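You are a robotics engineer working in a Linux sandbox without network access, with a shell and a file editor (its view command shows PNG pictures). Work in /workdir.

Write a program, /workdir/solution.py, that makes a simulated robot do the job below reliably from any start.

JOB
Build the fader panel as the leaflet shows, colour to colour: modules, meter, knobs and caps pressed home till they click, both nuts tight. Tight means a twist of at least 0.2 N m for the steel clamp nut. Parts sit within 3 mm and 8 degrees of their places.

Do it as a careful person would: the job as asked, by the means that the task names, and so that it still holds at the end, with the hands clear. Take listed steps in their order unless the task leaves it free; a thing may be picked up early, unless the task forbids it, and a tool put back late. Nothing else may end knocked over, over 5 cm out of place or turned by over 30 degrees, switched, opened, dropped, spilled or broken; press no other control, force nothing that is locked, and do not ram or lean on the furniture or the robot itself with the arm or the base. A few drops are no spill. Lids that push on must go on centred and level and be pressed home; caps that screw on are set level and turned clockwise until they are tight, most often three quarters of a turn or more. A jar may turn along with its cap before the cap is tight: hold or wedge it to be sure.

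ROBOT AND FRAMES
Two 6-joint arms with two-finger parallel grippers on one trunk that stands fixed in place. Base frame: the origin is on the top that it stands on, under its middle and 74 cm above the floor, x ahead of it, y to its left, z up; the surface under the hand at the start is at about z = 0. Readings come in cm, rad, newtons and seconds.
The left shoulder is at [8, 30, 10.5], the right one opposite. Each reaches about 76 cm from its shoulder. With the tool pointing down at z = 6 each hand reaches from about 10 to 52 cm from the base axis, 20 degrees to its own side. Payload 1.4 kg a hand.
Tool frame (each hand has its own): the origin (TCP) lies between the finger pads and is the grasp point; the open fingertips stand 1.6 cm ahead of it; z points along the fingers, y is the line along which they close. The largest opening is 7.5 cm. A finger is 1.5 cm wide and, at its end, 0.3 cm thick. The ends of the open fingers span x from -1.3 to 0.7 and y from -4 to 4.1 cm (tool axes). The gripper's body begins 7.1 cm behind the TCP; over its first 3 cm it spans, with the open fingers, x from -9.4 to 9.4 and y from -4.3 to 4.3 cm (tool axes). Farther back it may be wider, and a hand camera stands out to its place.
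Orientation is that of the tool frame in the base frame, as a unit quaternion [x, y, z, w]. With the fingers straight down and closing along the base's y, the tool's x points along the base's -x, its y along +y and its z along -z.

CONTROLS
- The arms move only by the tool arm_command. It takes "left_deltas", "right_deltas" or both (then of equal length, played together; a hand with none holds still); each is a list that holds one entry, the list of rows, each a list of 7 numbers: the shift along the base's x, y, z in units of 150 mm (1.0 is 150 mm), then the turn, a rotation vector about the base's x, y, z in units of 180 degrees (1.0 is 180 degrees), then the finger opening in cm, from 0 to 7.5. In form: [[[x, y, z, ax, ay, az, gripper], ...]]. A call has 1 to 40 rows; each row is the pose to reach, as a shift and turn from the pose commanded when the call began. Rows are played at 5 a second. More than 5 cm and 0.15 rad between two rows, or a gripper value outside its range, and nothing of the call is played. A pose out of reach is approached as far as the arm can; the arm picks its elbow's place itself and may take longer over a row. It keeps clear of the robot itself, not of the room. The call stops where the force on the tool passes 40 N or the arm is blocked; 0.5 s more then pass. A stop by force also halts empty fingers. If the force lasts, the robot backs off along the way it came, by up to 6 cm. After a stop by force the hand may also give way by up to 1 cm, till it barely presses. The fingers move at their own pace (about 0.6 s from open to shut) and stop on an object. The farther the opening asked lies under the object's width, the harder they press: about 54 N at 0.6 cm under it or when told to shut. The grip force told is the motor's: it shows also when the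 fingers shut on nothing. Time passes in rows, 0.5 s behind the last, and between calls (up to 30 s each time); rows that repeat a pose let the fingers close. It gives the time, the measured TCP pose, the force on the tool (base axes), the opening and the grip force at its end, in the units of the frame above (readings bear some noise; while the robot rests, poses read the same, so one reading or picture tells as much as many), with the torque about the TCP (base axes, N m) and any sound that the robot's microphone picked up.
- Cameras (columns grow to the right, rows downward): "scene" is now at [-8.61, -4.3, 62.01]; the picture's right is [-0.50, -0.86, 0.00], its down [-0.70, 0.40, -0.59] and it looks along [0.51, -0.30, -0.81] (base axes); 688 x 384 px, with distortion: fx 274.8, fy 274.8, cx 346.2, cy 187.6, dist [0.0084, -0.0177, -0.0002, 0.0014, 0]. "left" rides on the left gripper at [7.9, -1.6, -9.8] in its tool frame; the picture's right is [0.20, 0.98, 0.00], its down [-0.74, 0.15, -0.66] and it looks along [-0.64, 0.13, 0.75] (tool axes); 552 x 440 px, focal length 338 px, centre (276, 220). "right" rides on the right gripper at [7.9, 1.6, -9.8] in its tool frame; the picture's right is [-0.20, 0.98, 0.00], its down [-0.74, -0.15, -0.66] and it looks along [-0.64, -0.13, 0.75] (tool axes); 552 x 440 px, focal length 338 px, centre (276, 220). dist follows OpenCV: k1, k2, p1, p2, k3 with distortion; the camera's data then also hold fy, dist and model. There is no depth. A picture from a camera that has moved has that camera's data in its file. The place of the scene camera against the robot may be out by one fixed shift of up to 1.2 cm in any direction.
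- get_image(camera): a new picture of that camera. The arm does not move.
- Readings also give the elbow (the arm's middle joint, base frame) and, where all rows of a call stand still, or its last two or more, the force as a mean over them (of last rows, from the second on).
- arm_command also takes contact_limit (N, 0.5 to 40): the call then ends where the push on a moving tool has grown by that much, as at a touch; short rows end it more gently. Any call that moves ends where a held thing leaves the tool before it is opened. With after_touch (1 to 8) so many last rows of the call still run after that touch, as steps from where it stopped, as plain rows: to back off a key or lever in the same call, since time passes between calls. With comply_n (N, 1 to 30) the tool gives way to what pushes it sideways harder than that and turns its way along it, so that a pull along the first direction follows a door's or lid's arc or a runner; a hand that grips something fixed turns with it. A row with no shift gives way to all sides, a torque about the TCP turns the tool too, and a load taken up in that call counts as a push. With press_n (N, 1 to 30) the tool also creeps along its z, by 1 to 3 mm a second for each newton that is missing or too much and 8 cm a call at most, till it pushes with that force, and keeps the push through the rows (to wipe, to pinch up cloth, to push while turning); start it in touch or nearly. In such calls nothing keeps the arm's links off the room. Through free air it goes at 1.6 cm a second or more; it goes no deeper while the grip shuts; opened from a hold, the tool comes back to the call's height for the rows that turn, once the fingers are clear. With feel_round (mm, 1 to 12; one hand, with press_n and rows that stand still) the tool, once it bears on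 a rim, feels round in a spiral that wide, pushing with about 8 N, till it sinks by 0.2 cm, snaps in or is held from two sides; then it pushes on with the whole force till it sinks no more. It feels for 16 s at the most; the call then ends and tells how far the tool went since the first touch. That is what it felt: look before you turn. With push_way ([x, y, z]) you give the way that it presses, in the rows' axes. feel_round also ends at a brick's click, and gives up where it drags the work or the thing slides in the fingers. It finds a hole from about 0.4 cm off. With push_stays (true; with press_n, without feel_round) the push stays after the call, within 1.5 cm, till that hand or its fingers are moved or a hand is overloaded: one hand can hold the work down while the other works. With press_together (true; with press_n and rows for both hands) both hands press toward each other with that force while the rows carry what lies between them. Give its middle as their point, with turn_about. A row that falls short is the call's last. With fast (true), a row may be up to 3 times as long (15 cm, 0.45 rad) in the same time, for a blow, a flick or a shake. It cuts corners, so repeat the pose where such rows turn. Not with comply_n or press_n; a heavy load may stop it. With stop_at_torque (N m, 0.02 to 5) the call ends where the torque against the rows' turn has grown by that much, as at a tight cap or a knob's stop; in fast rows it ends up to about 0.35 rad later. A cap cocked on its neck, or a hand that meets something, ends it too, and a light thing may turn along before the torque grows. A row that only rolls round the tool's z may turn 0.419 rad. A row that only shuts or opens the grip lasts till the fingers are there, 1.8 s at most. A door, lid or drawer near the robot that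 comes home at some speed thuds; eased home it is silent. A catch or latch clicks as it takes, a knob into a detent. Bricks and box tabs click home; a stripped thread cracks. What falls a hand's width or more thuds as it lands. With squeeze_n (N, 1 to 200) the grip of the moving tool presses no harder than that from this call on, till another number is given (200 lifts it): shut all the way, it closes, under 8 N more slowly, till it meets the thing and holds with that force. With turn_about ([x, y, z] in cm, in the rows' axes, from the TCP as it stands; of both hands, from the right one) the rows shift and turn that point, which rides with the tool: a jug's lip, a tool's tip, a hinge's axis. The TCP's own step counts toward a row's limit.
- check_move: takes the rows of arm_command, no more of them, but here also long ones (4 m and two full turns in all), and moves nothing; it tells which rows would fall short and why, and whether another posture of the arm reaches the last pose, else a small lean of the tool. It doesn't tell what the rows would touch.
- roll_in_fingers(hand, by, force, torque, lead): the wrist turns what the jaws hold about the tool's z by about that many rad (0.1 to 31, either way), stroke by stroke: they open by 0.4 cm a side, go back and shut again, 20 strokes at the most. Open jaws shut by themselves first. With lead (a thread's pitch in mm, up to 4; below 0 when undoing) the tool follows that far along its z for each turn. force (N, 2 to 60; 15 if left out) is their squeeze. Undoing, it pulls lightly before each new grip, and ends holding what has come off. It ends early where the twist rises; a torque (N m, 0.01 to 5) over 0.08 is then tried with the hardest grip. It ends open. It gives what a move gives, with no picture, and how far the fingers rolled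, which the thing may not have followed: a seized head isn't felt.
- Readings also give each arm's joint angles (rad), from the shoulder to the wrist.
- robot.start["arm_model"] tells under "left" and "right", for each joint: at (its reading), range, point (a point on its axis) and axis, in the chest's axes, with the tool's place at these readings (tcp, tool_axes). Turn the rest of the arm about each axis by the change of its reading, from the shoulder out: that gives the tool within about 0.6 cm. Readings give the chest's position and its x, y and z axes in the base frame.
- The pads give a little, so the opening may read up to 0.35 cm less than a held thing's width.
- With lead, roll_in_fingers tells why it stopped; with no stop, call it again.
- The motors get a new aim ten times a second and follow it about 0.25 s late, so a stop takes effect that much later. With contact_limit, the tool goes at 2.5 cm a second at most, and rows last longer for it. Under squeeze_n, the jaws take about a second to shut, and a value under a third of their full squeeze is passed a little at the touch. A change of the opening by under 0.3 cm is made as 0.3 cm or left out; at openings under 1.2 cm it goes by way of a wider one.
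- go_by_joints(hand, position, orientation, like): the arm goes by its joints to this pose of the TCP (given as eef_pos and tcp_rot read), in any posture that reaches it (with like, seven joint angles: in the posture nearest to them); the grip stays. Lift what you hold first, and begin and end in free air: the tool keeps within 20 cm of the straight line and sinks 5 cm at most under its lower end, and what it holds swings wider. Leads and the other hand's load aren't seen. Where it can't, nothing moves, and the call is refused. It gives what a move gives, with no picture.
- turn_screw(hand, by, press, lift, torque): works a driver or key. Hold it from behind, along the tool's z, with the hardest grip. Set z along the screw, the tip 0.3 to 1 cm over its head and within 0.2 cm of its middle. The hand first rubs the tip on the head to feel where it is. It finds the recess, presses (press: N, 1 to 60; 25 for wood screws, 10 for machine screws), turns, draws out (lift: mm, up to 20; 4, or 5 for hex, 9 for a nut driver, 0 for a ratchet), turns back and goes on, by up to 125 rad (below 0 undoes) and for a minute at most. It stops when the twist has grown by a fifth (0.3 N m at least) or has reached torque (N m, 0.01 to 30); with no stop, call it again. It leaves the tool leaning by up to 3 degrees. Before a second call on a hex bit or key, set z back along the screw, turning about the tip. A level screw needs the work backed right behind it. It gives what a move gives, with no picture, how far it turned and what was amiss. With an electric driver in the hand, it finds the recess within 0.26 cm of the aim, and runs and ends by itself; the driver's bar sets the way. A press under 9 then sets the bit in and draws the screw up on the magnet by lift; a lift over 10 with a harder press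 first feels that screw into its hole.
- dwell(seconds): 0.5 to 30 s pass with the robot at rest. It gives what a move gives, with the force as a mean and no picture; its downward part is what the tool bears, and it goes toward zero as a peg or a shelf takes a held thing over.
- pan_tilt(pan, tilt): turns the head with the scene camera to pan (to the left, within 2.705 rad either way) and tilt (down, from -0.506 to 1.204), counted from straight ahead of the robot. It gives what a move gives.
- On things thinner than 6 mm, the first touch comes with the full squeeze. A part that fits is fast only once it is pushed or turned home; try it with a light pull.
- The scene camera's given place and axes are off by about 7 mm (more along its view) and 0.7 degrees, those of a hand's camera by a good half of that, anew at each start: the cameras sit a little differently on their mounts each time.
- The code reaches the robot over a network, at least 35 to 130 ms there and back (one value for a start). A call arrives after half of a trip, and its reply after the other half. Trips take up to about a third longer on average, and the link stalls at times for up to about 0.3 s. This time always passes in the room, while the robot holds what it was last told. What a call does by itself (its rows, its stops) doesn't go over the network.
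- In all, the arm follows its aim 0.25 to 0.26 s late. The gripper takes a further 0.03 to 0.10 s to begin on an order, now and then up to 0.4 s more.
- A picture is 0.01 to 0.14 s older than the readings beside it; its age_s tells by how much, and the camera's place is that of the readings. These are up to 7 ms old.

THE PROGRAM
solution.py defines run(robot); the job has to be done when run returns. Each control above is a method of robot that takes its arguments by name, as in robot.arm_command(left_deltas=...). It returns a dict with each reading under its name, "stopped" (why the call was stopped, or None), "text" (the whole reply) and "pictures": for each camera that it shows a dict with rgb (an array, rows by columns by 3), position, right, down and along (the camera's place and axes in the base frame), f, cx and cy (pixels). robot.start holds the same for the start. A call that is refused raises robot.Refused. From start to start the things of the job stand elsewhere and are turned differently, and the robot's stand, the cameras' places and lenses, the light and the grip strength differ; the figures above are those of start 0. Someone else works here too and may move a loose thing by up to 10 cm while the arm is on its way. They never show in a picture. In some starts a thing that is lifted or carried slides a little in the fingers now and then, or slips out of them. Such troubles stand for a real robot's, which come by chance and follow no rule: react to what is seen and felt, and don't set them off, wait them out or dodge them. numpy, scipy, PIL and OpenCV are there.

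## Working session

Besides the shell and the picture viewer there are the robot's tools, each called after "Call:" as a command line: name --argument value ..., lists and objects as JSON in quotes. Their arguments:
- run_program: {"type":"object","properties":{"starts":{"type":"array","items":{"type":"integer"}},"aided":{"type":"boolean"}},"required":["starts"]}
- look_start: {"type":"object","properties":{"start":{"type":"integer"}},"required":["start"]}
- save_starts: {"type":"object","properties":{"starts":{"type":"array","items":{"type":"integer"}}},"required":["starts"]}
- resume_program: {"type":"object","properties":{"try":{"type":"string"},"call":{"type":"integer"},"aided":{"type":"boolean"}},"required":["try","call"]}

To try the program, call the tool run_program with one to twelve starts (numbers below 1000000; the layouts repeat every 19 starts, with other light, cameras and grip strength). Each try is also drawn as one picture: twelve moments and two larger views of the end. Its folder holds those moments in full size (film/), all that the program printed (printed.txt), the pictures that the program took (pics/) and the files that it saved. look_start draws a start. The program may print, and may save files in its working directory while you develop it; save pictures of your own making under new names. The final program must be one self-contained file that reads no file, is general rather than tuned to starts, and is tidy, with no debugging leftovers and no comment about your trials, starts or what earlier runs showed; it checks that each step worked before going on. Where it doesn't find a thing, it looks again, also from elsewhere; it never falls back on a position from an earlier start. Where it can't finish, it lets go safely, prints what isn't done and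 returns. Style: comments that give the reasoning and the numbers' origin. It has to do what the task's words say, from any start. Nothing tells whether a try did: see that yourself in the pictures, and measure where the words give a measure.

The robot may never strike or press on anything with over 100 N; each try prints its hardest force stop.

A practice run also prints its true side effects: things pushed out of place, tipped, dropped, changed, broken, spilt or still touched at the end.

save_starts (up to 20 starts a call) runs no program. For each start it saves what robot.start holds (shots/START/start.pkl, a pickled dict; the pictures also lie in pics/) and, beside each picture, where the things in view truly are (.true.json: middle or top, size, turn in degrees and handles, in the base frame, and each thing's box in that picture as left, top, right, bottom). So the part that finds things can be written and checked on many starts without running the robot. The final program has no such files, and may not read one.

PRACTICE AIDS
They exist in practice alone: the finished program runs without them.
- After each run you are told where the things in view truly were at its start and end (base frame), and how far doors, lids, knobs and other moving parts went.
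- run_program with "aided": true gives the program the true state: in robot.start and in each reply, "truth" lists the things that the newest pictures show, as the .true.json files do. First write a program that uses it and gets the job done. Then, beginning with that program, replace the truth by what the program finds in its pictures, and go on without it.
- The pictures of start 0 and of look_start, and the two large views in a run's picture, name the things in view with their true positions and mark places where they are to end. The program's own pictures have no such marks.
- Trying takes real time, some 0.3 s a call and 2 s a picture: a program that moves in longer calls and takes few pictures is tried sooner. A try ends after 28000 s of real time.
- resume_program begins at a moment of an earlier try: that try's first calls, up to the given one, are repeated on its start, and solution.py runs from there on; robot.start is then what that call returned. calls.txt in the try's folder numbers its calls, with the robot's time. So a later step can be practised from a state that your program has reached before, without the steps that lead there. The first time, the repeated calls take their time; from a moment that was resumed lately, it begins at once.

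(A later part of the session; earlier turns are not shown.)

```bash
cd /workdir; ls; wc -l src/*
```

```text
left arm: J1,J6 sign -1 (heading=-q1); right arm +1: use chain.sign
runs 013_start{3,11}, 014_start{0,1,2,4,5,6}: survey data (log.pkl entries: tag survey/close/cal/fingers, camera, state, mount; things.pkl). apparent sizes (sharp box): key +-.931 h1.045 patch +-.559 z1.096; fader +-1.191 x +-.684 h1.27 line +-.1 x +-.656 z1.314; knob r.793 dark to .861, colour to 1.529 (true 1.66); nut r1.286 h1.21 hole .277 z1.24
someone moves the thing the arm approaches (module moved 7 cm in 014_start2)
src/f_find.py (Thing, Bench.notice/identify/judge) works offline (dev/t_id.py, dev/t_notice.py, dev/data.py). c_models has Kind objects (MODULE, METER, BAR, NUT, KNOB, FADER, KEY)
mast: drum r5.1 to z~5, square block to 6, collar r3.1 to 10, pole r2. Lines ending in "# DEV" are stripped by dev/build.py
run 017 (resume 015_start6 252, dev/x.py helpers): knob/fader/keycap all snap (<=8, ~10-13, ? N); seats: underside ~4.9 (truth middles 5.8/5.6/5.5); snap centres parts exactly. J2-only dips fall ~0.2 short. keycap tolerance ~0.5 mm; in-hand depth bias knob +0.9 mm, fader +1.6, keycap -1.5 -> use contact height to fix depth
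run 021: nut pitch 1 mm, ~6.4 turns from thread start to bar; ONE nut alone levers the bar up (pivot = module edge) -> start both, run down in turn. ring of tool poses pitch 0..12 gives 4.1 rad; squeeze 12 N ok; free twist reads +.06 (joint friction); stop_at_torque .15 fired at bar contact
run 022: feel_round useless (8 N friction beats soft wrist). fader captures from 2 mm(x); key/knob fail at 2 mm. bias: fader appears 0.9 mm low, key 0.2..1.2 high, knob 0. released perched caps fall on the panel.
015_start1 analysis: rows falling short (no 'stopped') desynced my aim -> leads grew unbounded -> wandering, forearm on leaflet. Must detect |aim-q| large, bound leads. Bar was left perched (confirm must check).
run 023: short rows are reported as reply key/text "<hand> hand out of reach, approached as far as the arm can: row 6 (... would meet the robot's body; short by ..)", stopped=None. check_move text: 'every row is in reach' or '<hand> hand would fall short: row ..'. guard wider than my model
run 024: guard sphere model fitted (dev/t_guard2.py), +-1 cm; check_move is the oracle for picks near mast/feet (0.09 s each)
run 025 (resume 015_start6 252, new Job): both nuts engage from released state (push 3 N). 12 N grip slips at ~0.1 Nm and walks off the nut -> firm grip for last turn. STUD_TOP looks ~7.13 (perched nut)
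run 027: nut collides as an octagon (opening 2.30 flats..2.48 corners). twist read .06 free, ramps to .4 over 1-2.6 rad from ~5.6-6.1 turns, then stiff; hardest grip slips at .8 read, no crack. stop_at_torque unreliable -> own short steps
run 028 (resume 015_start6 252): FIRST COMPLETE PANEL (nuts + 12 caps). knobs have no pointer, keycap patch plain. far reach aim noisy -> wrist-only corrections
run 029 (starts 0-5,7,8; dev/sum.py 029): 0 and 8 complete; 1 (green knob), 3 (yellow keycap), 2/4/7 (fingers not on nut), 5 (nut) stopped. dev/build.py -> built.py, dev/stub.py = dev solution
built.py
dev
pics
runs
shots
solution.py
src
start0
view
     11 src/HEAD.txt
      0 src/__pycache__
    107 src/a_geometry.py
    384 src/b_vision.py
    222 src/c_models.py
    375 src/d_arm.py
    166 src/e_space.py
    428 src/f_find.py
    230 src/g_grasp.py
    348 src/h_look.py
    118 src/i_hands.py
    338 src/j_job.py
   2727 totalwc: src/__pycache__: Is a directory
```

```bash
cd /workdir; cat src/j_job.py
```

```text
from i_hands import *

# ---------------------------------------------------------------------------
# Putting the parts in.
# ---------------------------------------------------------------------------


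class Fitter(Hands):
    # Where a part is aimed at each try, in units of its play: later tries search round the best guess.
    SEARCH = [np.zeros(3)] * 4 + [(1 + k / 8) * rotation(2.4 * k * EZ)[0] for k in range(12)]
    PRESSES = (13, 20, 27, 33)  # N: push fits take up to about 25, and a call stops at 40

    def aim(self, arm, T):
        """Brings the load just above T, by the pictures. Returns its height over it."""
        load, kind = arm.load, arm.load.thing.kind
        reach = np.abs(kind.feet).max(axis=0) + 1e-6
        # A small part may lean a little, which leaves the last corrections to the wrist with its shorter lever.
        twist = np.minimum(np.array([0.1 / reach[1], 0.1 / reach[0], 0.7 * kind.play / reach.max()]),
                           (2.0 if kind.small else 1.3) * DEG)
        for attempt in range(8):
            self.watch(arm)
            point = load.hold[:3, 3]
            height = (arm.tool @ load.hold)[2, 3] - T[2, 3]
            landing = arm.model.tool(arm.lowered(arm.here, point, height)) @ load.hold
            miss = max(np.linalg.norm((apply(landing, kind.feet) - apply(T, kind.feet))[:, :2], axis=1).max() / kind.play,
                       np.abs(gap(T, landing)[3:5] / twist[:2]).max() / 1.8)
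            say('  aim', round(miss, 1), round(height, 2), gap(T, landing)[:2], gap(T, landing)[3:] / DEG)  # DEV
            # The joints stick and slip by about a millimetre, so the wish for precision is eased by and by.
            if 0.1 < height < 1.0 and miss < 1 + 0.15 * attempt or attempt == 7:
                return height
            q = arm.reaches(T @ inverse(load.hold), 0.015)
            if q is None:
                raise Trouble(f"the {load.thing} sits too badly in the fingers")
            goal = arm.model.tool(arm.lowered(q, point, -np.clip(height, 0.45, 0.65)))
            if np.linalg.norm(gap(arm.tool, goal)[:3]) > 1.0:
                self.glide(arm, goal)
            arm.settle(goal, (0.8 * kind.play, 0.8 * kind.play, 0.3), twist, point, tries=4)

    def gauge(self, arm):
        """The picture and pose of a load that bears on something, and the height of its highest foot."""
        drift = arm.model.drift
        picture = self.watch(arm, pressing=True)
        T, arm.model.drift = arm.tool @ arm.load.hold, drift
        return picture, T, apply(T, arm.load.thing.kind.feet)[:, 2].max()

    def push(self, arm, T, force):
        """Pushes the load, which is about at T, straight down."""
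        q = arm.model.readings(T @ inverse(arm.load.hold))
        arm.command([arm.pushing(arm.here if q is None else q, arm.load.hold[:3, 3], force)], free=False)

    def enter(self, arm, brim, height):
        """Lowers the load on its recess or post. False if it stays on top."""
        load, kind = arm.load, arm.load.thing.kind
        # Commanded 7 mm past the brim, the arm presses with about 5 N if the part doesn't go in.
        arm.follow([arm.lowered(arm.here, load.hold[:3, 3], share * (height + 0.7)) for share in (0.5, 1)], free=False)
        picture, T, top = self.gauge(arm)
        say(' ## dip', kind.name, gap(brim, T)[:3], round(top - kind.brim, 2), gap(brim, T)[3:] / DEG, arm.force, round(load.farther, 2))  # DEV
        if kind.small and top > kind.brim - 0.25 and np.linalg.norm(gap(brim, T)[:2]) < 2 * kind.play:
            self.push(arm, brim, 12)
            picture, T, top = self.gauge(arm)
            say(' ## firm', kind.name, gap(brim, T)[:3], round(top - kind.brim, 2), gap(brim, T)[3:] / DEG, arm.force)  # DEV
        if top < kind.brim - 0.25:
            return True
        if kind.small and picture.anchored:
            load.touches(picture, T, kind.brim)
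        return False

    def slide_home(self, arm, target, clicks):
        """Takes a load that has entered all the way down. False if it sticks or doesn't click."""
        load, kind = arm.load, arm.load.thing.kind
        end = shifted(target, THREAD * EZ) if kind is NUT else target
        if kind not in CAPS:
            arm.follow(arm.line(shifted(end, -0.15 * EZ) @ inverse(load.hold), 0.6) or [arm.here], free=False)
            self.push(arm, end, 4)
            _, T, top = self.gauge(arm)
            say(' ## slid', kind.name, gap(end, T)[:3], round(top - end[2, 3], 2), gap(end, T)[3:] / DEG, arm.force)  # DEV
            # The catch of a push fit begins 2 mm above its seat.
            if top > end[2, 3] + (0.3 if kind in (BAR, NUT) else 0.6):
                return False
        if kind not in (BAR, NUT):
            for force in self.PRESSES:
                if arm.clicks == clicks and not arm.reply["stopped"]:
                    self.push(arm, target, force)
                    say('  press', force, arm.force)  # DEV
            if not arm.aim_known:
                arm.relax()
            self.push(arm, target, 1)
            picture, T, top = self.gauge(arm)
            say(' ## home', kind.name, arm.hand, gap(target, T)[:3], round(top - kind.seat, 2), gap(target, T)[3:] / DEG, 'cam', picture.camera[:3, :3].T @ gap(target, T)[:3], round(load.farther, 2))  # DEV
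            if arm.clicks == clicks or top > kind.seat + 0.35:
                return False
            if kind.small and picture.anchored:
                load.touches(picture, T, kind.seat)
                self.farther.setdefault((arm.hand, kind), []).append(load.farther)
        return True

    def put_in(self, arm, target):
        load = arm.load
        thing, kind = load.thing, load.thing.kind
        brim = shifted(target, (kind.brim - kind.seat) * EZ)
        self.travel(arm, raised(arm, arm.model.readings(brim @ inverse(load.hold)), 1.2))
        obstacles, stuck = self.planner.obstacles(), 0
        for offset in self.SEARCH:
            height = self.aim(arm, shifted(brim, kind.play * offset))
            if stuck == 3 or not obstacles.admit(shifted(target, 0.3 * EZ) @ inverse(load.hold), arm.opening + 0.4, 0):
                break
            above, clicks = arm.lowered(arm.here, load.hold[:3, 3], height - 0.55), arm.clicks
            if self.enter(arm, brim, height):
                if self.slide_home(arm, target, clicks):
                    self.let_go(arm, load.width + RELEASE)
                    return self.confirm(arm, thing, shifted(target, THREAD * EZ) if kind is NUT else target)
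                stuck += 1
                arm.follow(arm.line(arm.model.tool(above), 0.6) or [above], free=False)
            else:
                arm.follow([above], free=False)
        raise Trouble(f"the {thing} doesn't go in")

    def confirm(self, arm, thing, target):
        """Checks that a part has stayed in its place after the fingers have left."""
        bench = self.bench
        for again in (False, True):
            if again:
                arm = self.view(apply(target, thing.kind.mark), [picture])
            picture = self.look(arm)
            T = inverse(picture.camera) @ target
            fit = best_fit(picture, thing.shape, T, spread(T, (0.05, 0.05, 0.2), 1.0 * DEG), bench.screens(picture), tries=2)
            miss = gap(target, picture.camera @ fit.T)
            say(' confirm', thing, round(fit.support, 2), fit.count, miss[:3], miss[3:] / DEG)  # DEV
            if fit.support > 0.4 and np.abs(miss[:3]).max() < 0.35:
                bench.seat(thing, target)
                return thing
        bench.leads.append((apply(target, thing.kind.middle), thing.colour or thing.kind))
        raise Trouble(f"the {thing} hasn't stayed in its place")


# ---------------------------------------------------------------------------
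# The nuts.
# ---------------------------------------------------------------------------

THREAD = 0.6  # a nut slides down its stud until it is this far above the bar
PITCH = 0.1  # and then sinks by this much with each turn


class Screwing:
    """A nut on its stud, and the stroke with which an arm turns it: tool poses, clockwise round its axis."""

    STEPS = 48  # to a full turn
    PAD = np.array([0.05, 0, 1.0])  # the point between the pads that is on the nut's axis
    WIDE = 4.6  # the opening that clears the nut on the quick way back
    # N m as read. The joints' friction adds up to 0.1 to the 0.2 that is asked for; the grip slips at 0.8.
    SNUG, TIGHT = 0.28, 0.48

    def __init__(self, job, nut, arm):
        self.job, self.nut, self.heights = job, nut, [THREAD]
        self.seat = pose((*nut.pose[:2, 3], NUT.seat), nut.pose[:3, :3])
        obstacles, best = job.planner.obstacles(nut), -np.inf
        for other, pitch in itertools.product(job.arms, PITCHES[2:-2]):
            R = turned(tool_pose(np.zeros(3), 0, pitch)[:3, :3], self.STEPS)[::-1]
            # The fingertips pass 4 mm over the bar.
            poses = pose(self.seat[:3, 3] + 0.88 * EZ - R @ self.PAD, R)
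            readings = other.model.rough_readings(poses)
            good = other.chain.leeway(readings) > 0.07
            good[good] = [obstacles.room(other, q, self.WIDE) > 0.1 for q in readings[good]]
            runs = np.cumprod([np.roll(good, -k) for k in range(self.STEPS)], axis=0).sum(axis=0)
            merit = runs.max() - abs(pitch) / (4 * DEG) + 4 * (other is arm)
            if runs.max() > 4 and merit > best:
                best, self.arm, self.poses = merit, other, np.roll(poses, -np.argmax(runs), axis=0)[:runs.max()]
        if best == -np.inf:
            raise Trouble("there is no room to turn the nut")
        say(' ring', self.arm.hand, len(self.poses), round(np.degrees(np.arccos(-self.poses[0][2, 2]))))  # DEV

    @property
    def height(self):
        """Over the bar. One picture tells it to a millimetre, so the last five are carried on by the turns."""
        return float(np.median(self.heights[-5:]))

    def path(self, steps, depth=0.0):
        """The readings at these steps of the stroke, which may be fractions."""
        # The last picture's correction holds for one roll of the hand only.
        self.arm.model.drift = np.eye(4)
        poses = [pose(self.seat[:3, 3]) @ turn(-2 * np.pi * step / self.STEPS * EZ)
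                 @ shifted(self.poses[0], -self.seat[:3, 3] - depth * EZ) for step in steps]
        return [self.arm.chain.within(self.arm.model.readings(T), 0.04) for T in poses]

    def take_hold(self, force):
        """Brings the open fingers to the stroke's beginning, measures the nut's height and grips it."""
        arm, job = self.arm, self.job
        if np.linalg.norm(apply(arm.tool, self.PAD) - self.seat[:3, 3] - EZ) > 1.5:
            arm.grip = self.WIDE
            job.travel(arm, raised(arm, self.path([0])[0], 2.5))
            job.glide(arm, self.poses[0])
        else:
            arm.set_grip(self.WIDE)
            step = np.argmax(np.einsum("nij,ij->n", self.poses[:, :3, :3], arm.tool[:3, :3]))
            arm.follow(self.path(np.linspace(step, 0, step // 3 + 2)[1:]), free=False, fast=True)
            job.verify(arm)
        picture = job.look(arm)
        T = inverse(picture.camera) @ self.nut.pose
        fit = best_fit(picture, self.nut.shape, T, spread(T, (0.04, 0.04, 0.25), 1 * DEG), tries=2)
        if fit.support > 0.5 and picture.anchored:
            self.heights.append((picture.camera @ fit.T)[2, 3] - NUT.seat)
        say('  nut', round(fit.support, 2), round(self.heights[-1], 2), round(self.height, 2), apply(arm.model.mount @ fit.T, (0, 0, 0.75)))  # DEV
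        job.bench.seat(self.nut, shifted(self.seat, max(self.height, 0) * EZ))
        arm.settle(self.poses[0], (0.3, 0.3, 0.2), 4 * DEG, self.PAD, tries=2)
        arm.set_grip(0, squeeze_n=force)
        if abs(arm.opening - 2.45) > 0.35:
            raise Trouble("the fingers aren't on the nut")

    def turn(self, first, last, depth=0.0, **options):
        """Turns the gripped nut from one step to another. Returns the clockwise twist that it then bears."""
        arm = self.arm
        rows = int(np.ceil(abs(last - first) / (3 if options.get("fast") else 1)))
        arm.follow(self.path(np.linspace(first, last, rows + 1)[1:], depth), free=False, **options)
        say('  turn', round(last, 1), arm.reply[arm.hand + '_wrist_torque'], arm.force, arm.opening)  # DEV
        self.job.verify(arm)
        self.heights = [height - PITCH * (last - first) / self.STEPS for height in self.heights]
        return arm.reply[arm.hand + "_wrist_torque"][2]

    def run_down(self):
        """Spins the nut to two turns above the bar with a light grip, which slips before it can strain the thread."""
        for _ in range(9 * self.STEPS // len(self.poses)):
            if self.height < 0.22:
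                return
            self.take_hold(12)
            # While the thread has yet to take, the nut is turned slowly and pushed down with about 3 N.
            starting = self.height > THREAD - 0.06
            self.turn(0, len(self.poses) - 1, 0.15 * (self.height > THREAD - 0.1), fast=not starting)
        raise Trouble("the nut doesn't go down")

    def tighten(self, limit):
        """Turns the nut with the hardest grip, in steps that get shorter as the twist grows, until it bears limit."""
        for _ in range(5 * self.STEPS // len(self.poses)):
            self.take_hold(200)
            at, step = 0.0, 0.5
            while at + step <= len(self.poses) - 1:
                twist, at = self.turn(at, at + step), at + step
                if twist >= limit:
                    if self.height > 0.25:
                        raise Trouble("the nut jams above the bar")
                    self.heights = [0.0] * 5
                    return
                step = 0.5 if twist > 0.3 else 1 if twist > 0.14 else min(2 * step, 4)
        raise Trouble("the nut doesn't get tight")

    def screw(self, limit=None):
        """Runs the nut down and, given a twist, tightens it; then the hand leaves."""
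        for left in (3, 2, 1, 0):
            try:
                self.run_down()
                if limit:
                    self.tighten(limit)
                return
            except Trouble as trouble:
                say('TROUBLE', trouble)  # DEV
                if not left:
                    raise
            finally:
                self.job.let_go(self.arm, self.WIDE)


# ---------------------------------------------------------------------------
# The job.
# ---------------------------------------------------------------------------


class Job(Fitter):
    def __init__(self, robot):
        super().__init__(robot)
        self.done, self.nuts, self.tight = set(), [], False

    def install(self, kind, colour, home):
        """Fetches a part and puts it in; one that lies badly is first laid down better. False if that fails."""
        troubles = 0
        for _ in range(12):
            try:
                arm = self.take(kind, colour, home)
                target = self.planner.way_home(arm, home) if arm.load.origin.direct else None
                if target is None:
                    self.lay_down(arm, home)
                    continue
                thing = self.put_in(arm, target)
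            except Trouble as trouble:
                say('TROUBLE', trouble)  # DEV
                self.free_hands(home)
                troubles += 1
                if troubles == 5:
                    break
                continue
            if kind is NUT:
                self.nuts.append(Screwing(self, thing, arm))
                self.robot.snapshot(self, 'screw')  # DEV
                self.nuts[-1].screw(Screwing.SNUG if len(self.nuts) == 2 else None)
            return True
        return False

    def work(self):
        if self.bench is None:  # DEV
            self.survey()
        for step in STEPS:
            # A part that fails gets another turn after the others of its step.
            for part in step * 2:
                kind, colour, x, y = part
                if part not in self.done:
                    self.robot.snapshot(self, f'{colour} {kind.name}')  # DEV
                    if self.install(kind, colour, self.bench.console @ flat_pose(x, y, kind.seat)):
                        self.done.add(part)
            if not self.done.issuperset(step):
                raise Trouble("the leaflet's next step can't be begun")
            if len(self.nuts) == 2 and not self.tight:
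                # Only now that both are down: one nut alone would lever the bar up over the modules' edge.
                for nut in self.nuts:
                    nut.screw(Screwing.TIGHT)
                self.tight = True

    def withdraw(self):
        """Leaves both hands empty and clear of the work."""
        if self.bench:
            self.free_hands(self.bench.console)
            for arm in self.arms * 2:
                if not arm.parked:
                    with contextlib.suppress(Trouble):
                        self.park(arm)

    def undone(self):
        names = [f"{colour or ''} {kind.name}".strip() for step in STEPS for kind, colour, *place in step
                 if (kind, colour, *place) not in self.done]
        return names + ["tightening the nuts"] * (not self.tight)


def run(robot):
    job = Job(robot)
    try:
        job.work()
    except (Trouble, robot.Refused) as trouble:
        print("Stopped:", trouble)
    finally:
        job.withdraw()
    print("Not done: " + ", ".join(job.undone()) if job.undone() else "The panel is built.")
```

```bash
cd /workdir; cat src/d_arm.py
```

```text
from c_models import *

# ---------------------------------------------------------------------------
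# An arm: where it truly is, and how to get it to a pose in spite of friction.
# ---------------------------------------------------------------------------

OPEN = 7.5
TIP = 1.48  # the fingertips' place along the tool's z, from touching the console


class Chain:
    """The arm's joints, from robot.start["arm_model"]."""

    MOVING = [0, 1, 3, 4, 5, 6]  # the third of the seven readings is a dummy

    def __init__(self, start, hand):
        model = start["arm_model"][hand]
        chest = pose(start["chest position"], np.array(start["chest axes"]).T)
        self.at, self.range = (np.array(model[k])[self.MOVING] for k in ("at", "range"))
        self.points = apply(chest, np.array(model["point"])[self.MOVING])
        self.axes = unit(np.array(model["axis"])[self.MOVING] @ chest[:3, :3].T)
        axes = Rotation.from_matrix(np.array(model["tool_axes"]).T).as_matrix()
        self.tool = chest @ pose(model["tcp"], axes)
        # With these readings the upper arm stands upright and the rest points along +x.
        self.square = np.array([0, 0, np.pi / 2, 0, np.pi / 2, 0])
        tool, axes, points = self.frames(self.square)
        self.sign = np.sign([axes[0, 2], axes[1, 1], axes[2, 1], axes[3, 1], axes[4, 2], axes[5, 0]])
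        self.foot = points[0]
        wrist = np.array([points[4, 0], points[0, 1], points[5, 2]])
        self.wrist_in_tool = apply(inverse(tool), wrist)
        self.tool_axes = tool[:3, :3]
        # The arm's plane as complex numbers: outward + 1j * upward.
        plane = [complex(p[0] - self.foot[0], p[2]) for p in (*points[1:4], wrist)]
        self.shoulder, self.links = plane[0], np.diff(plane)

    def frames(self, q):
        """The tool's pose, and each joint's axis and a point on it."""
        R, t = np.eye(3), np.zeros(3)
        axes, points = np.empty((6, 3)), np.empty((6, 3))
        for j, angle in enumerate(np.asarray(q) - self.at):
            axes[j], points[j] = R @ self.axes[j], R @ self.points[j] + t
            R = R @ rotation(self.axes[j] * angle)
            t = points[j] - R @ self.points[j]
        return pose(t, R) @ self.tool, axes, points

    def forward(self, q):
        return self.frames(q)[0]

    def jacobian(self, q, point=None):
        """Shift of a point (the TCP if none is given) and turn, per rad of each joint."""
        T, axes, points = self.frames(q)
        return np.r_[np.cross(axes, (T[:3, 3] if point is None else point) - points).T, axes.T]

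    def solve(self, T):
        """Joint angles (elbow up) for a tool pose or an array of them; NaN where the arm is too short."""
        x, y, z = np.moveaxis(T[..., :3, :3] @ self.wrist_in_tool + T[..., :3, 3] - self.foot * (1, 1, 0), -1, 0)
        heading = np.arctan2(y, x)
        R = np.moveaxis(T[..., :3, :3] @ self.tool_axes.T, (-2, -1), (0, 1))
        out = np.cos(heading) * R[0] + np.sin(heading) * R[1]
        across = np.cos(heading) * R[1] - np.sin(heading) * R[0]
        pitch = np.arctan2(-R[2, 0], out[0])
        swing = np.arcsin(np.clip(across[0], -1, 1))
        roll = np.arctan2(-across[2], across[1])
        upper, fore, hand = self.links
        span = np.hypot(x, y) + 1j * z - self.shoulder - hand * np.exp(-1j * pitch)
        bend = (abs(span) ** 2 - abs(upper) ** 2 - abs(fore) ** 2) / (2 * abs(upper) * abs(fore))
        elbow = np.arccos(np.clip(bend, -1, 1)) + np.angle(fore / upper)
        lift = np.angle((upper + fore * np.exp(-1j * elbow)) / span)
        angles = np.stack([heading, lift, elbow, wrap(pitch - lift - elbow), swing, roll], axis=-1)
        return np.where(np.abs(bend)[..., None] < 1, self.square + self.sign * angles, np.nan)

    def leeway(self, q):
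        """How near (rad) the joints come to their ends; below 0 where they can't get there."""
        return np.nan_to_num(np.minimum(q - self.range[:, 0], self.range[:, 1] - q).min(axis=-1), nan=-1)

    def within(self, q, margin):
        return np.clip(q, self.range[:, 0] + margin, self.range[:, 1] - margin)

    def weight_torque(self, q):
        """Rough torque (N m) of the arm's own weight on each joint; it only scales the sag."""
        T, axes, p = self.frames(q)
        centres = np.array([(p[1] + p[2]) / 2, (p[2] + p[3]) / 2, p[3], p[4], apply(T, -11 * EZ)])
        weights = np.triu(np.tile([13.7, 9.8, 4.4, 3.9, 8.8], (6, 1)), -1)
        levers = weights @ centres - weights.sum(1)[:, None] * p
        return (axes[:, 1] * levers[:, 0] - axes[:, 0] * levers[:, 1]) / 100


class Calibration:
    """What lies between the joint readings and the true poses of tool and camera.

    A state is (readings, the side of its backlash that each joint is on).
    """

    ZERO, FOOT, SAG, LASH, MOUNT = (slice(k, k + 6) for k in range(0, 30, 6))
    # Usual values and their spread. The task gives 2 to 6 degrees for the tool and about
    # 4 mm for the camera; sag (rad per N m) and backlash are from pictures of the console.
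    USUAL = np.r_[np.zeros(12), np.array([0, 0, 0, 0.4, 0.7, 0]) * DEG,
                  np.array([0.15, 0.04, 0.02, 0.05, 0.08, 0.09]) * DEG, np.zeros(6)]
    SPREAD = np.r_[np.array([1.5, 1.5, 1.5, 2.5, 2.5, 2.5]) * DEG, 1.3, 1.3, 0.6, np.array([0.25, 0.25, 0.8]) * DEG,
                   np.array([0.001, 0.05, 0.08, 0.3, 0.3, 0.1]) * DEG, np.full(6, 0.05 * DEG),
                   np.full(3, 0.3), np.full(3, 0.3 * DEG)]
    # The right camera in its tool frame; the left one is its mirror image.
    RIGHT_MOUNT = small_pose(np.array([7.87, 1.623, -9.853, -0.5154, -0.6319, 1.6895]))

    def __init__(self, chain, hand):
        self.chain = chain
        self.design = self.RIGHT_MOUNT
        if hand == "left":
            self.design = np.diag([1, -1, 1, 1]) @ self.design @ np.diag([-1, 1, 1, 1])
        self.value, self.covariance = self.USUAL.copy(), np.diag(self.SPREAD ** 2)
        self.sightings = []
        self.drift = np.eye(4)  # what the last picture showed beyond the model; it holds only near there

    @property
    def mount(self):
        return self.design @ small_pose(self.value[self.MOUNT])

    def slack(self, q, side):
        """True joint angles less their readings."""
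        v = self.value
        return v[self.ZERO] + v[self.SAG] * self.chain.weight_torque(q) - v[self.LASH] * side

    @property
    def base(self):
        return self.drift @ small_pose(self.value[self.FOOT])

    def tool(self, q, side=0.0):
        return self.base @ self.chain.forward(q + self.slack(q, side))

    def rough_readings(self, poses):
        """The joint readings for many poses at once, the sag left out."""
        return self.chain.solve(inverse(self.base) @ poses) - self.value[self.ZERO]

    def readings(self, T):
        """The joint readings with which the tool truly is at T, or None."""
        q = self.rough_readings(T)
        return None if np.isnan(q[0]) else q - self.value[self.SAG] * self.chain.weight_torque(q)

    def expect(self, state, place):
        """A thing's pose in the camera, its change with each parameter, and its scatter.

        A state of None stands for a thing that is at that place in the tool's frame.
        """
        if state is None:
            J = np.c_[np.zeros((6, 24)), -np.eye(6)]
            return inverse(self.mount) @ place, J, spread(inverse(self.mount), 0.06, 0.25 * DEG)
        q, side = state
        back = inverse(self.tool(q, side) @ self.mount)
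        joints = -adjoint(back @ self.base) @ self.chain.jacobian(q + self.slack(q, side), np.zeros(3))
        J = np.c_[joints, -adjoint(back), joints * self.chain.weight_torque(q), -joints * side, -np.eye(6)]
        # The readings come in steps of 0.1 degrees.
        scatter = joints @ joints.T * (0.06 * DEG) ** 2 + spread(np.eye(4), 0.02, 0.03 * DEG)
        return back @ place, J, scatter

    def prior(self, state, place):
        T, J, scatter = self.expect(state, place)
        return T, J @ self.covariance @ J.T + scatter

    def learn(self, state, place, fit):
        """Adds a sighting of a thing whose place is known, and solves for all of them anew."""
        self.sightings.append((state, place, fit.T, np.linalg.inv(fit.information + 1e-3 * np.eye(6))))
        del self.sightings[12:-40]
        for _ in range(3 if len(self.sightings) < 8 else 1):
            H, g = np.diag(self.SPREAD ** -2), (self.USUAL - self.value) / self.SPREAD ** 2
            for state, place, seen, blur in self.sightings:
                T, J, scatter = self.expect(state, place)
                miss, W = six_of(seen @ inverse(T)), np.linalg.inv(scatter + blur)
                if seen is not fit.T:
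                    W = W / max(1.0, miss @ W @ miss / 20)
                H, g = H + J.T @ W @ J, g + J.T @ W @ miss
            self.covariance = np.linalg.inv(H)
            self.value = self.value + self.covariance @ g


class Arm:
    """Drives one arm by its joints.

    A joint follows its command (aim) only when that leads it by more than its friction
    allows, so every move is commanded that much farther. The lead that each joint needs,
    backwards and forwards, is learnt from where the moves end.
    """

    DRAG = np.array([0.007, 0.016, 0.012, 0.009, 0.012, 0.009])  # rad, from step responses
    STIFFNESS = np.array([80, 85, 75, 7, 7, 7.0])  # N m per rad, from pressing on the console
    SLIP = 0.0025  # rad: scatter of the place where a joint sticks again
    STEP = np.array([4.6, 0.14])  # a row may go 5 cm and 0.15 rad
    SUBSETS = np.array(list(itertools.product((0, 1), repeat=6)), bool)[1:]

    def __init__(self, robot, hand):
        self.robot, self.hand = robot, hand
        self.chain = Chain(robot.start, hand)
        self.model = Calibration(self.chain, hand)
        self.q, self.side = self.joints_in(robot.start), np.zeros(6)
        self.aim, self.aim_known = self.q.copy(), False
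        self.leads = np.array([-self.DRAG, self.DRAG])
        self.grip, self.parked, self.load = OPEN, False, None
        self.clicks = 0
        self.read(robot.start)

    def joints_in(self, reply):
        return np.array(reply[self.hand + "_joint angles"])[Chain.MOVING]

    @property
    def lash(self):
        return np.maximum(self.model.value[Calibration.LASH], 2e-4)

    @property
    def state(self):
        return self.q.copy(), self.side.copy()

    @property
    def here(self):
        """The joint readings that stand for the present pose, backlash taken out."""
        return self.q - self.lash * self.side

    @property
    def tool(self):
        return self.model.tool(self.q, self.side)

    def moved_to(self, q):
        self.side = np.clip(self.side + (q - self.q) / self.lash, -1, 1)
        self.q = q

    def read(self, reply):
        self.reply = reply
        self.moved_to(self.joints_in(reply))
        self.opening = reply[self.hand + "_opening"]
        self.force = np.array(reply.get(self.hand + "_mean force", reply[self.hand + "_wrist_force"]))  # DEV
        self.clicks += any(word in str(reply.get("heard")) for word in ("snap", "click"))
        return reply

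    def relax(self):
        """Takes all push off the joints. It commands them outright, while rows only tell changes."""
        aim = self.chain.within(self.q + self.leads.mean(axis=0), 0.01)
        T = self.chain.forward(aim)
        try:
            self.read(self.robot.go_by_joints(hand=self.hand, position=T[:3, 3].tolist(),
                                              orientation=Rotation.from_matrix(T[:3, :3]).as_quat().tolist(),
                                              like=np.insert(aim, 2, 0.0).tolist()))
            self.aim, self.aim_known = aim, not self.reply["stopped"]
        except self.robot.Refused:
            # So near its own body, the arm has to leave by rows from the command that it has.
            pass

    def rows(self, aims):
        origin = self.chain.forward(self.aim)
        return {self.hand + "_deltas": [[np.r_[gap(origin, self.chain.forward(aim)) / np.repeat([15, np.pi], 3),
                                               self.grip].tolist() for aim in aims]]}

    def may_go(self, path, opening):
        """Whether the robot's guard against meeting itself lets the arm go along these readings."""
        grip, self.grip = self.grip, opening
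        rows = self.rows(list(np.linspace(self.aim, path[0], 7)[1:-1]) + list(path))
        self.grip = grip
        try:
            answer = self.robot.check_move(**rows)["text"]
        except self.robot.Refused:
            return True
        short = re.search(r"fall short: row ([\d, ]+)", answer)
        if not short:
            return True
        # The five rows before the path are no planned way, so it doesn't matter if they are barred.
        numbers = [int(n) for n in short[1].replace(",", " ").split()]
        return numbers[-1] <= 5 or numbers[0] <= 5 and "another posture" in answer

    def command(self, aims, free=True, **options):
        """Plays joint commands as rows. free tells that the tool touches nothing at the end."""
        steps, last, most = [], self.aim, self.STEP * (3 if options.get("fast") else 1)
        for aim in aims:
            n, size = 0, 1.0
            while size >= 1:
                n = max(n + 1, int(n * size))
                between = [last + (aim - last) * k / n for k in range(n + 1)]
                poses = [self.chain.forward(q) for q in between]
                size = max((np.linalg.norm(gap(A, B).reshape(2, 3), axis=1) / most).max()
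                           for A, B in zip(poses, poses[1:]))
            steps, last = steps + between[1:], aim
        before = self.q
        for first in range(0, len(steps), 40):
            part = steps[first:first + 40]
            reply = self.robot.arm_command(**self.rows(part), **options)
            if not reply["stopped"]:
                for aim in part[:-1]:
                    self.moved_to(np.clip(self.q, aim - self.leads[1], aim - self.leads[0]))
            self.aim = part[-1].copy()
            self.read(reply)
            # A stop or a row that falls short sets the command back to where the arm is.
            if reply["stopped"] or "out of reach" in reply["text"] or free and np.abs(self.aim - self.q).max() > 0.09:
                self.aim, self.aim_known = self.q.copy(), False
                return reply
        if free and self.aim_known:
            lead = self.aim - self.q
            for way, sign in enumerate((-1, 1)):
                # A joint that slid shows its lead; one that should have shows that it needs more.
                shown = ((np.abs(self.q - before) > 0.003) & (sign * self.side > 0.5) & (sign * lead > 0)
                         | (sign * (lead - self.leads[way]) > 0))
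                change = np.clip(lead - self.leads[way], -0.008, 0.008)
                self.leads[way] = np.clip(self.leads[way] + 0.5 * shown * change, -3 * self.DRAG, 3 * self.DRAG)
        return reply

    def leading(self, path):
        """The commands with which the joints pass along a path of readings."""
        aims, last, aim = [], self.here, self.q + self.leads.mean(axis=0)
        for q in path:
            moves = np.abs(q - last) > 0.001
            aim = np.where(moves, q + np.where(q > last, self.leads[1] + self.lash, self.leads[0] - self.lash), aim)
            last = np.where(moves, q, last)
            aims.append(aim)
        return aims

    def follow(self, path, **options):
        if not self.aim_known:
            self.relax()
        return self.command(self.leading(path), **options)

    def reaches(self, T, margin=0.05):
        """The readings for a pose, if no joint comes nearer than margin to its end."""
        q = self.model.readings(T)
        return None if q is None or self.chain.leeway(q) < margin else q

    def line(self, goal, step=1.5, origin=None):
        """The readings along the straight line to a pose; None if it leaves the arm's reach."""
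        origin = self.tool if origin is None else origin
        way = gap(origin, goal)
        n = int(max(np.linalg.norm(way[:3]) / step, np.linalg.norm(way[3:]) / 0.1)) + 1
        path = [self.reaches(nudged(origin, way * k / n), 0.015) for k in range(1, n + 1)]
        return None if any(q is None for q in path) else path

    def settle(self, goal, shift=0.1, twist=1.0 * DEG, point=np.zeros(3), tries=6):
        """Small corrections until a point of the tool is near its goal; both bounds may be per axis."""
        q = self.model.readings(goal)
        bounds = np.r_[np.broadcast_to(shift, 3), np.broadcast_to(twist, 3)]
        J = self.chain.jacobian(q, apply(self.chain.forward(q), point)) / bounds[:, None]
        for _ in range(tries):
            miss = J @ (q - self.here)
            if miss @ miss < 1:
                return
            # Each joint that is moved adds its scatter, so only those move that are worth it.
            best, step = miss @ miss, None
            for joints in self.SUBSETS:
                A = J[:, joints]
                change = np.linalg.solve(A.T @ A + np.eye(joints.sum()) / 0.05 ** 2, A.T @ miss)
                cost = ((miss - A @ change) ** 2).sum() + (A ** 2).sum() * self.SLIP ** 2
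                if cost < best and np.abs(change).min() > 0.0011:
                    best, step = cost, np.eye(6)[:, joints] @ change
            if step is None:
                return
            self.follow([self.here + step])

    def lowered(self, q, point, depth):
        """Readings with a point of the tool that much lower, by the shoulder alone.

        That joint is level with the work, and while the others stick they add no scatter.
        """
        return q + np.eye(6)[1] * depth / -self.chain.jacobian(q, apply(self.chain.forward(q), point))[2, 1]

    def pushing(self, q, point, force, twist=0.0):
        """The command with which a point of the tool, which is at the readings q, pushes down (N)
        and twists clockwise (N m)."""
        J = self.chain.jacobian(q, apply(self.chain.forward(q), point))
        torque = -force * J[2] / 100 - twist * J[5]
        drag = np.clip(torque / self.STIFFNESS, -self.DRAG, self.DRAG)
        return self.chain.within(q + self.leads.mean(axis=0) + drag + torque / self.STIFFNESS, 0.01)

    def set_grip(self, opening, **options):
        self.grip = float(np.clip(opening, 0, OPEN))
        return self.command([self.aim], free=False, **options)

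    def picture(self):
        picture = Picture(self.robot.get_image(camera=self.hand)["pictures"][self.hand], self.hand)
        picture.state = self.state
        picture.camera = self.tool @ self.model.mount
        back = inverse(self.model.mount)
        picture.blockers = [solid.moved(back) for solid in gripper_solids(self.opening)]
        return picture
```

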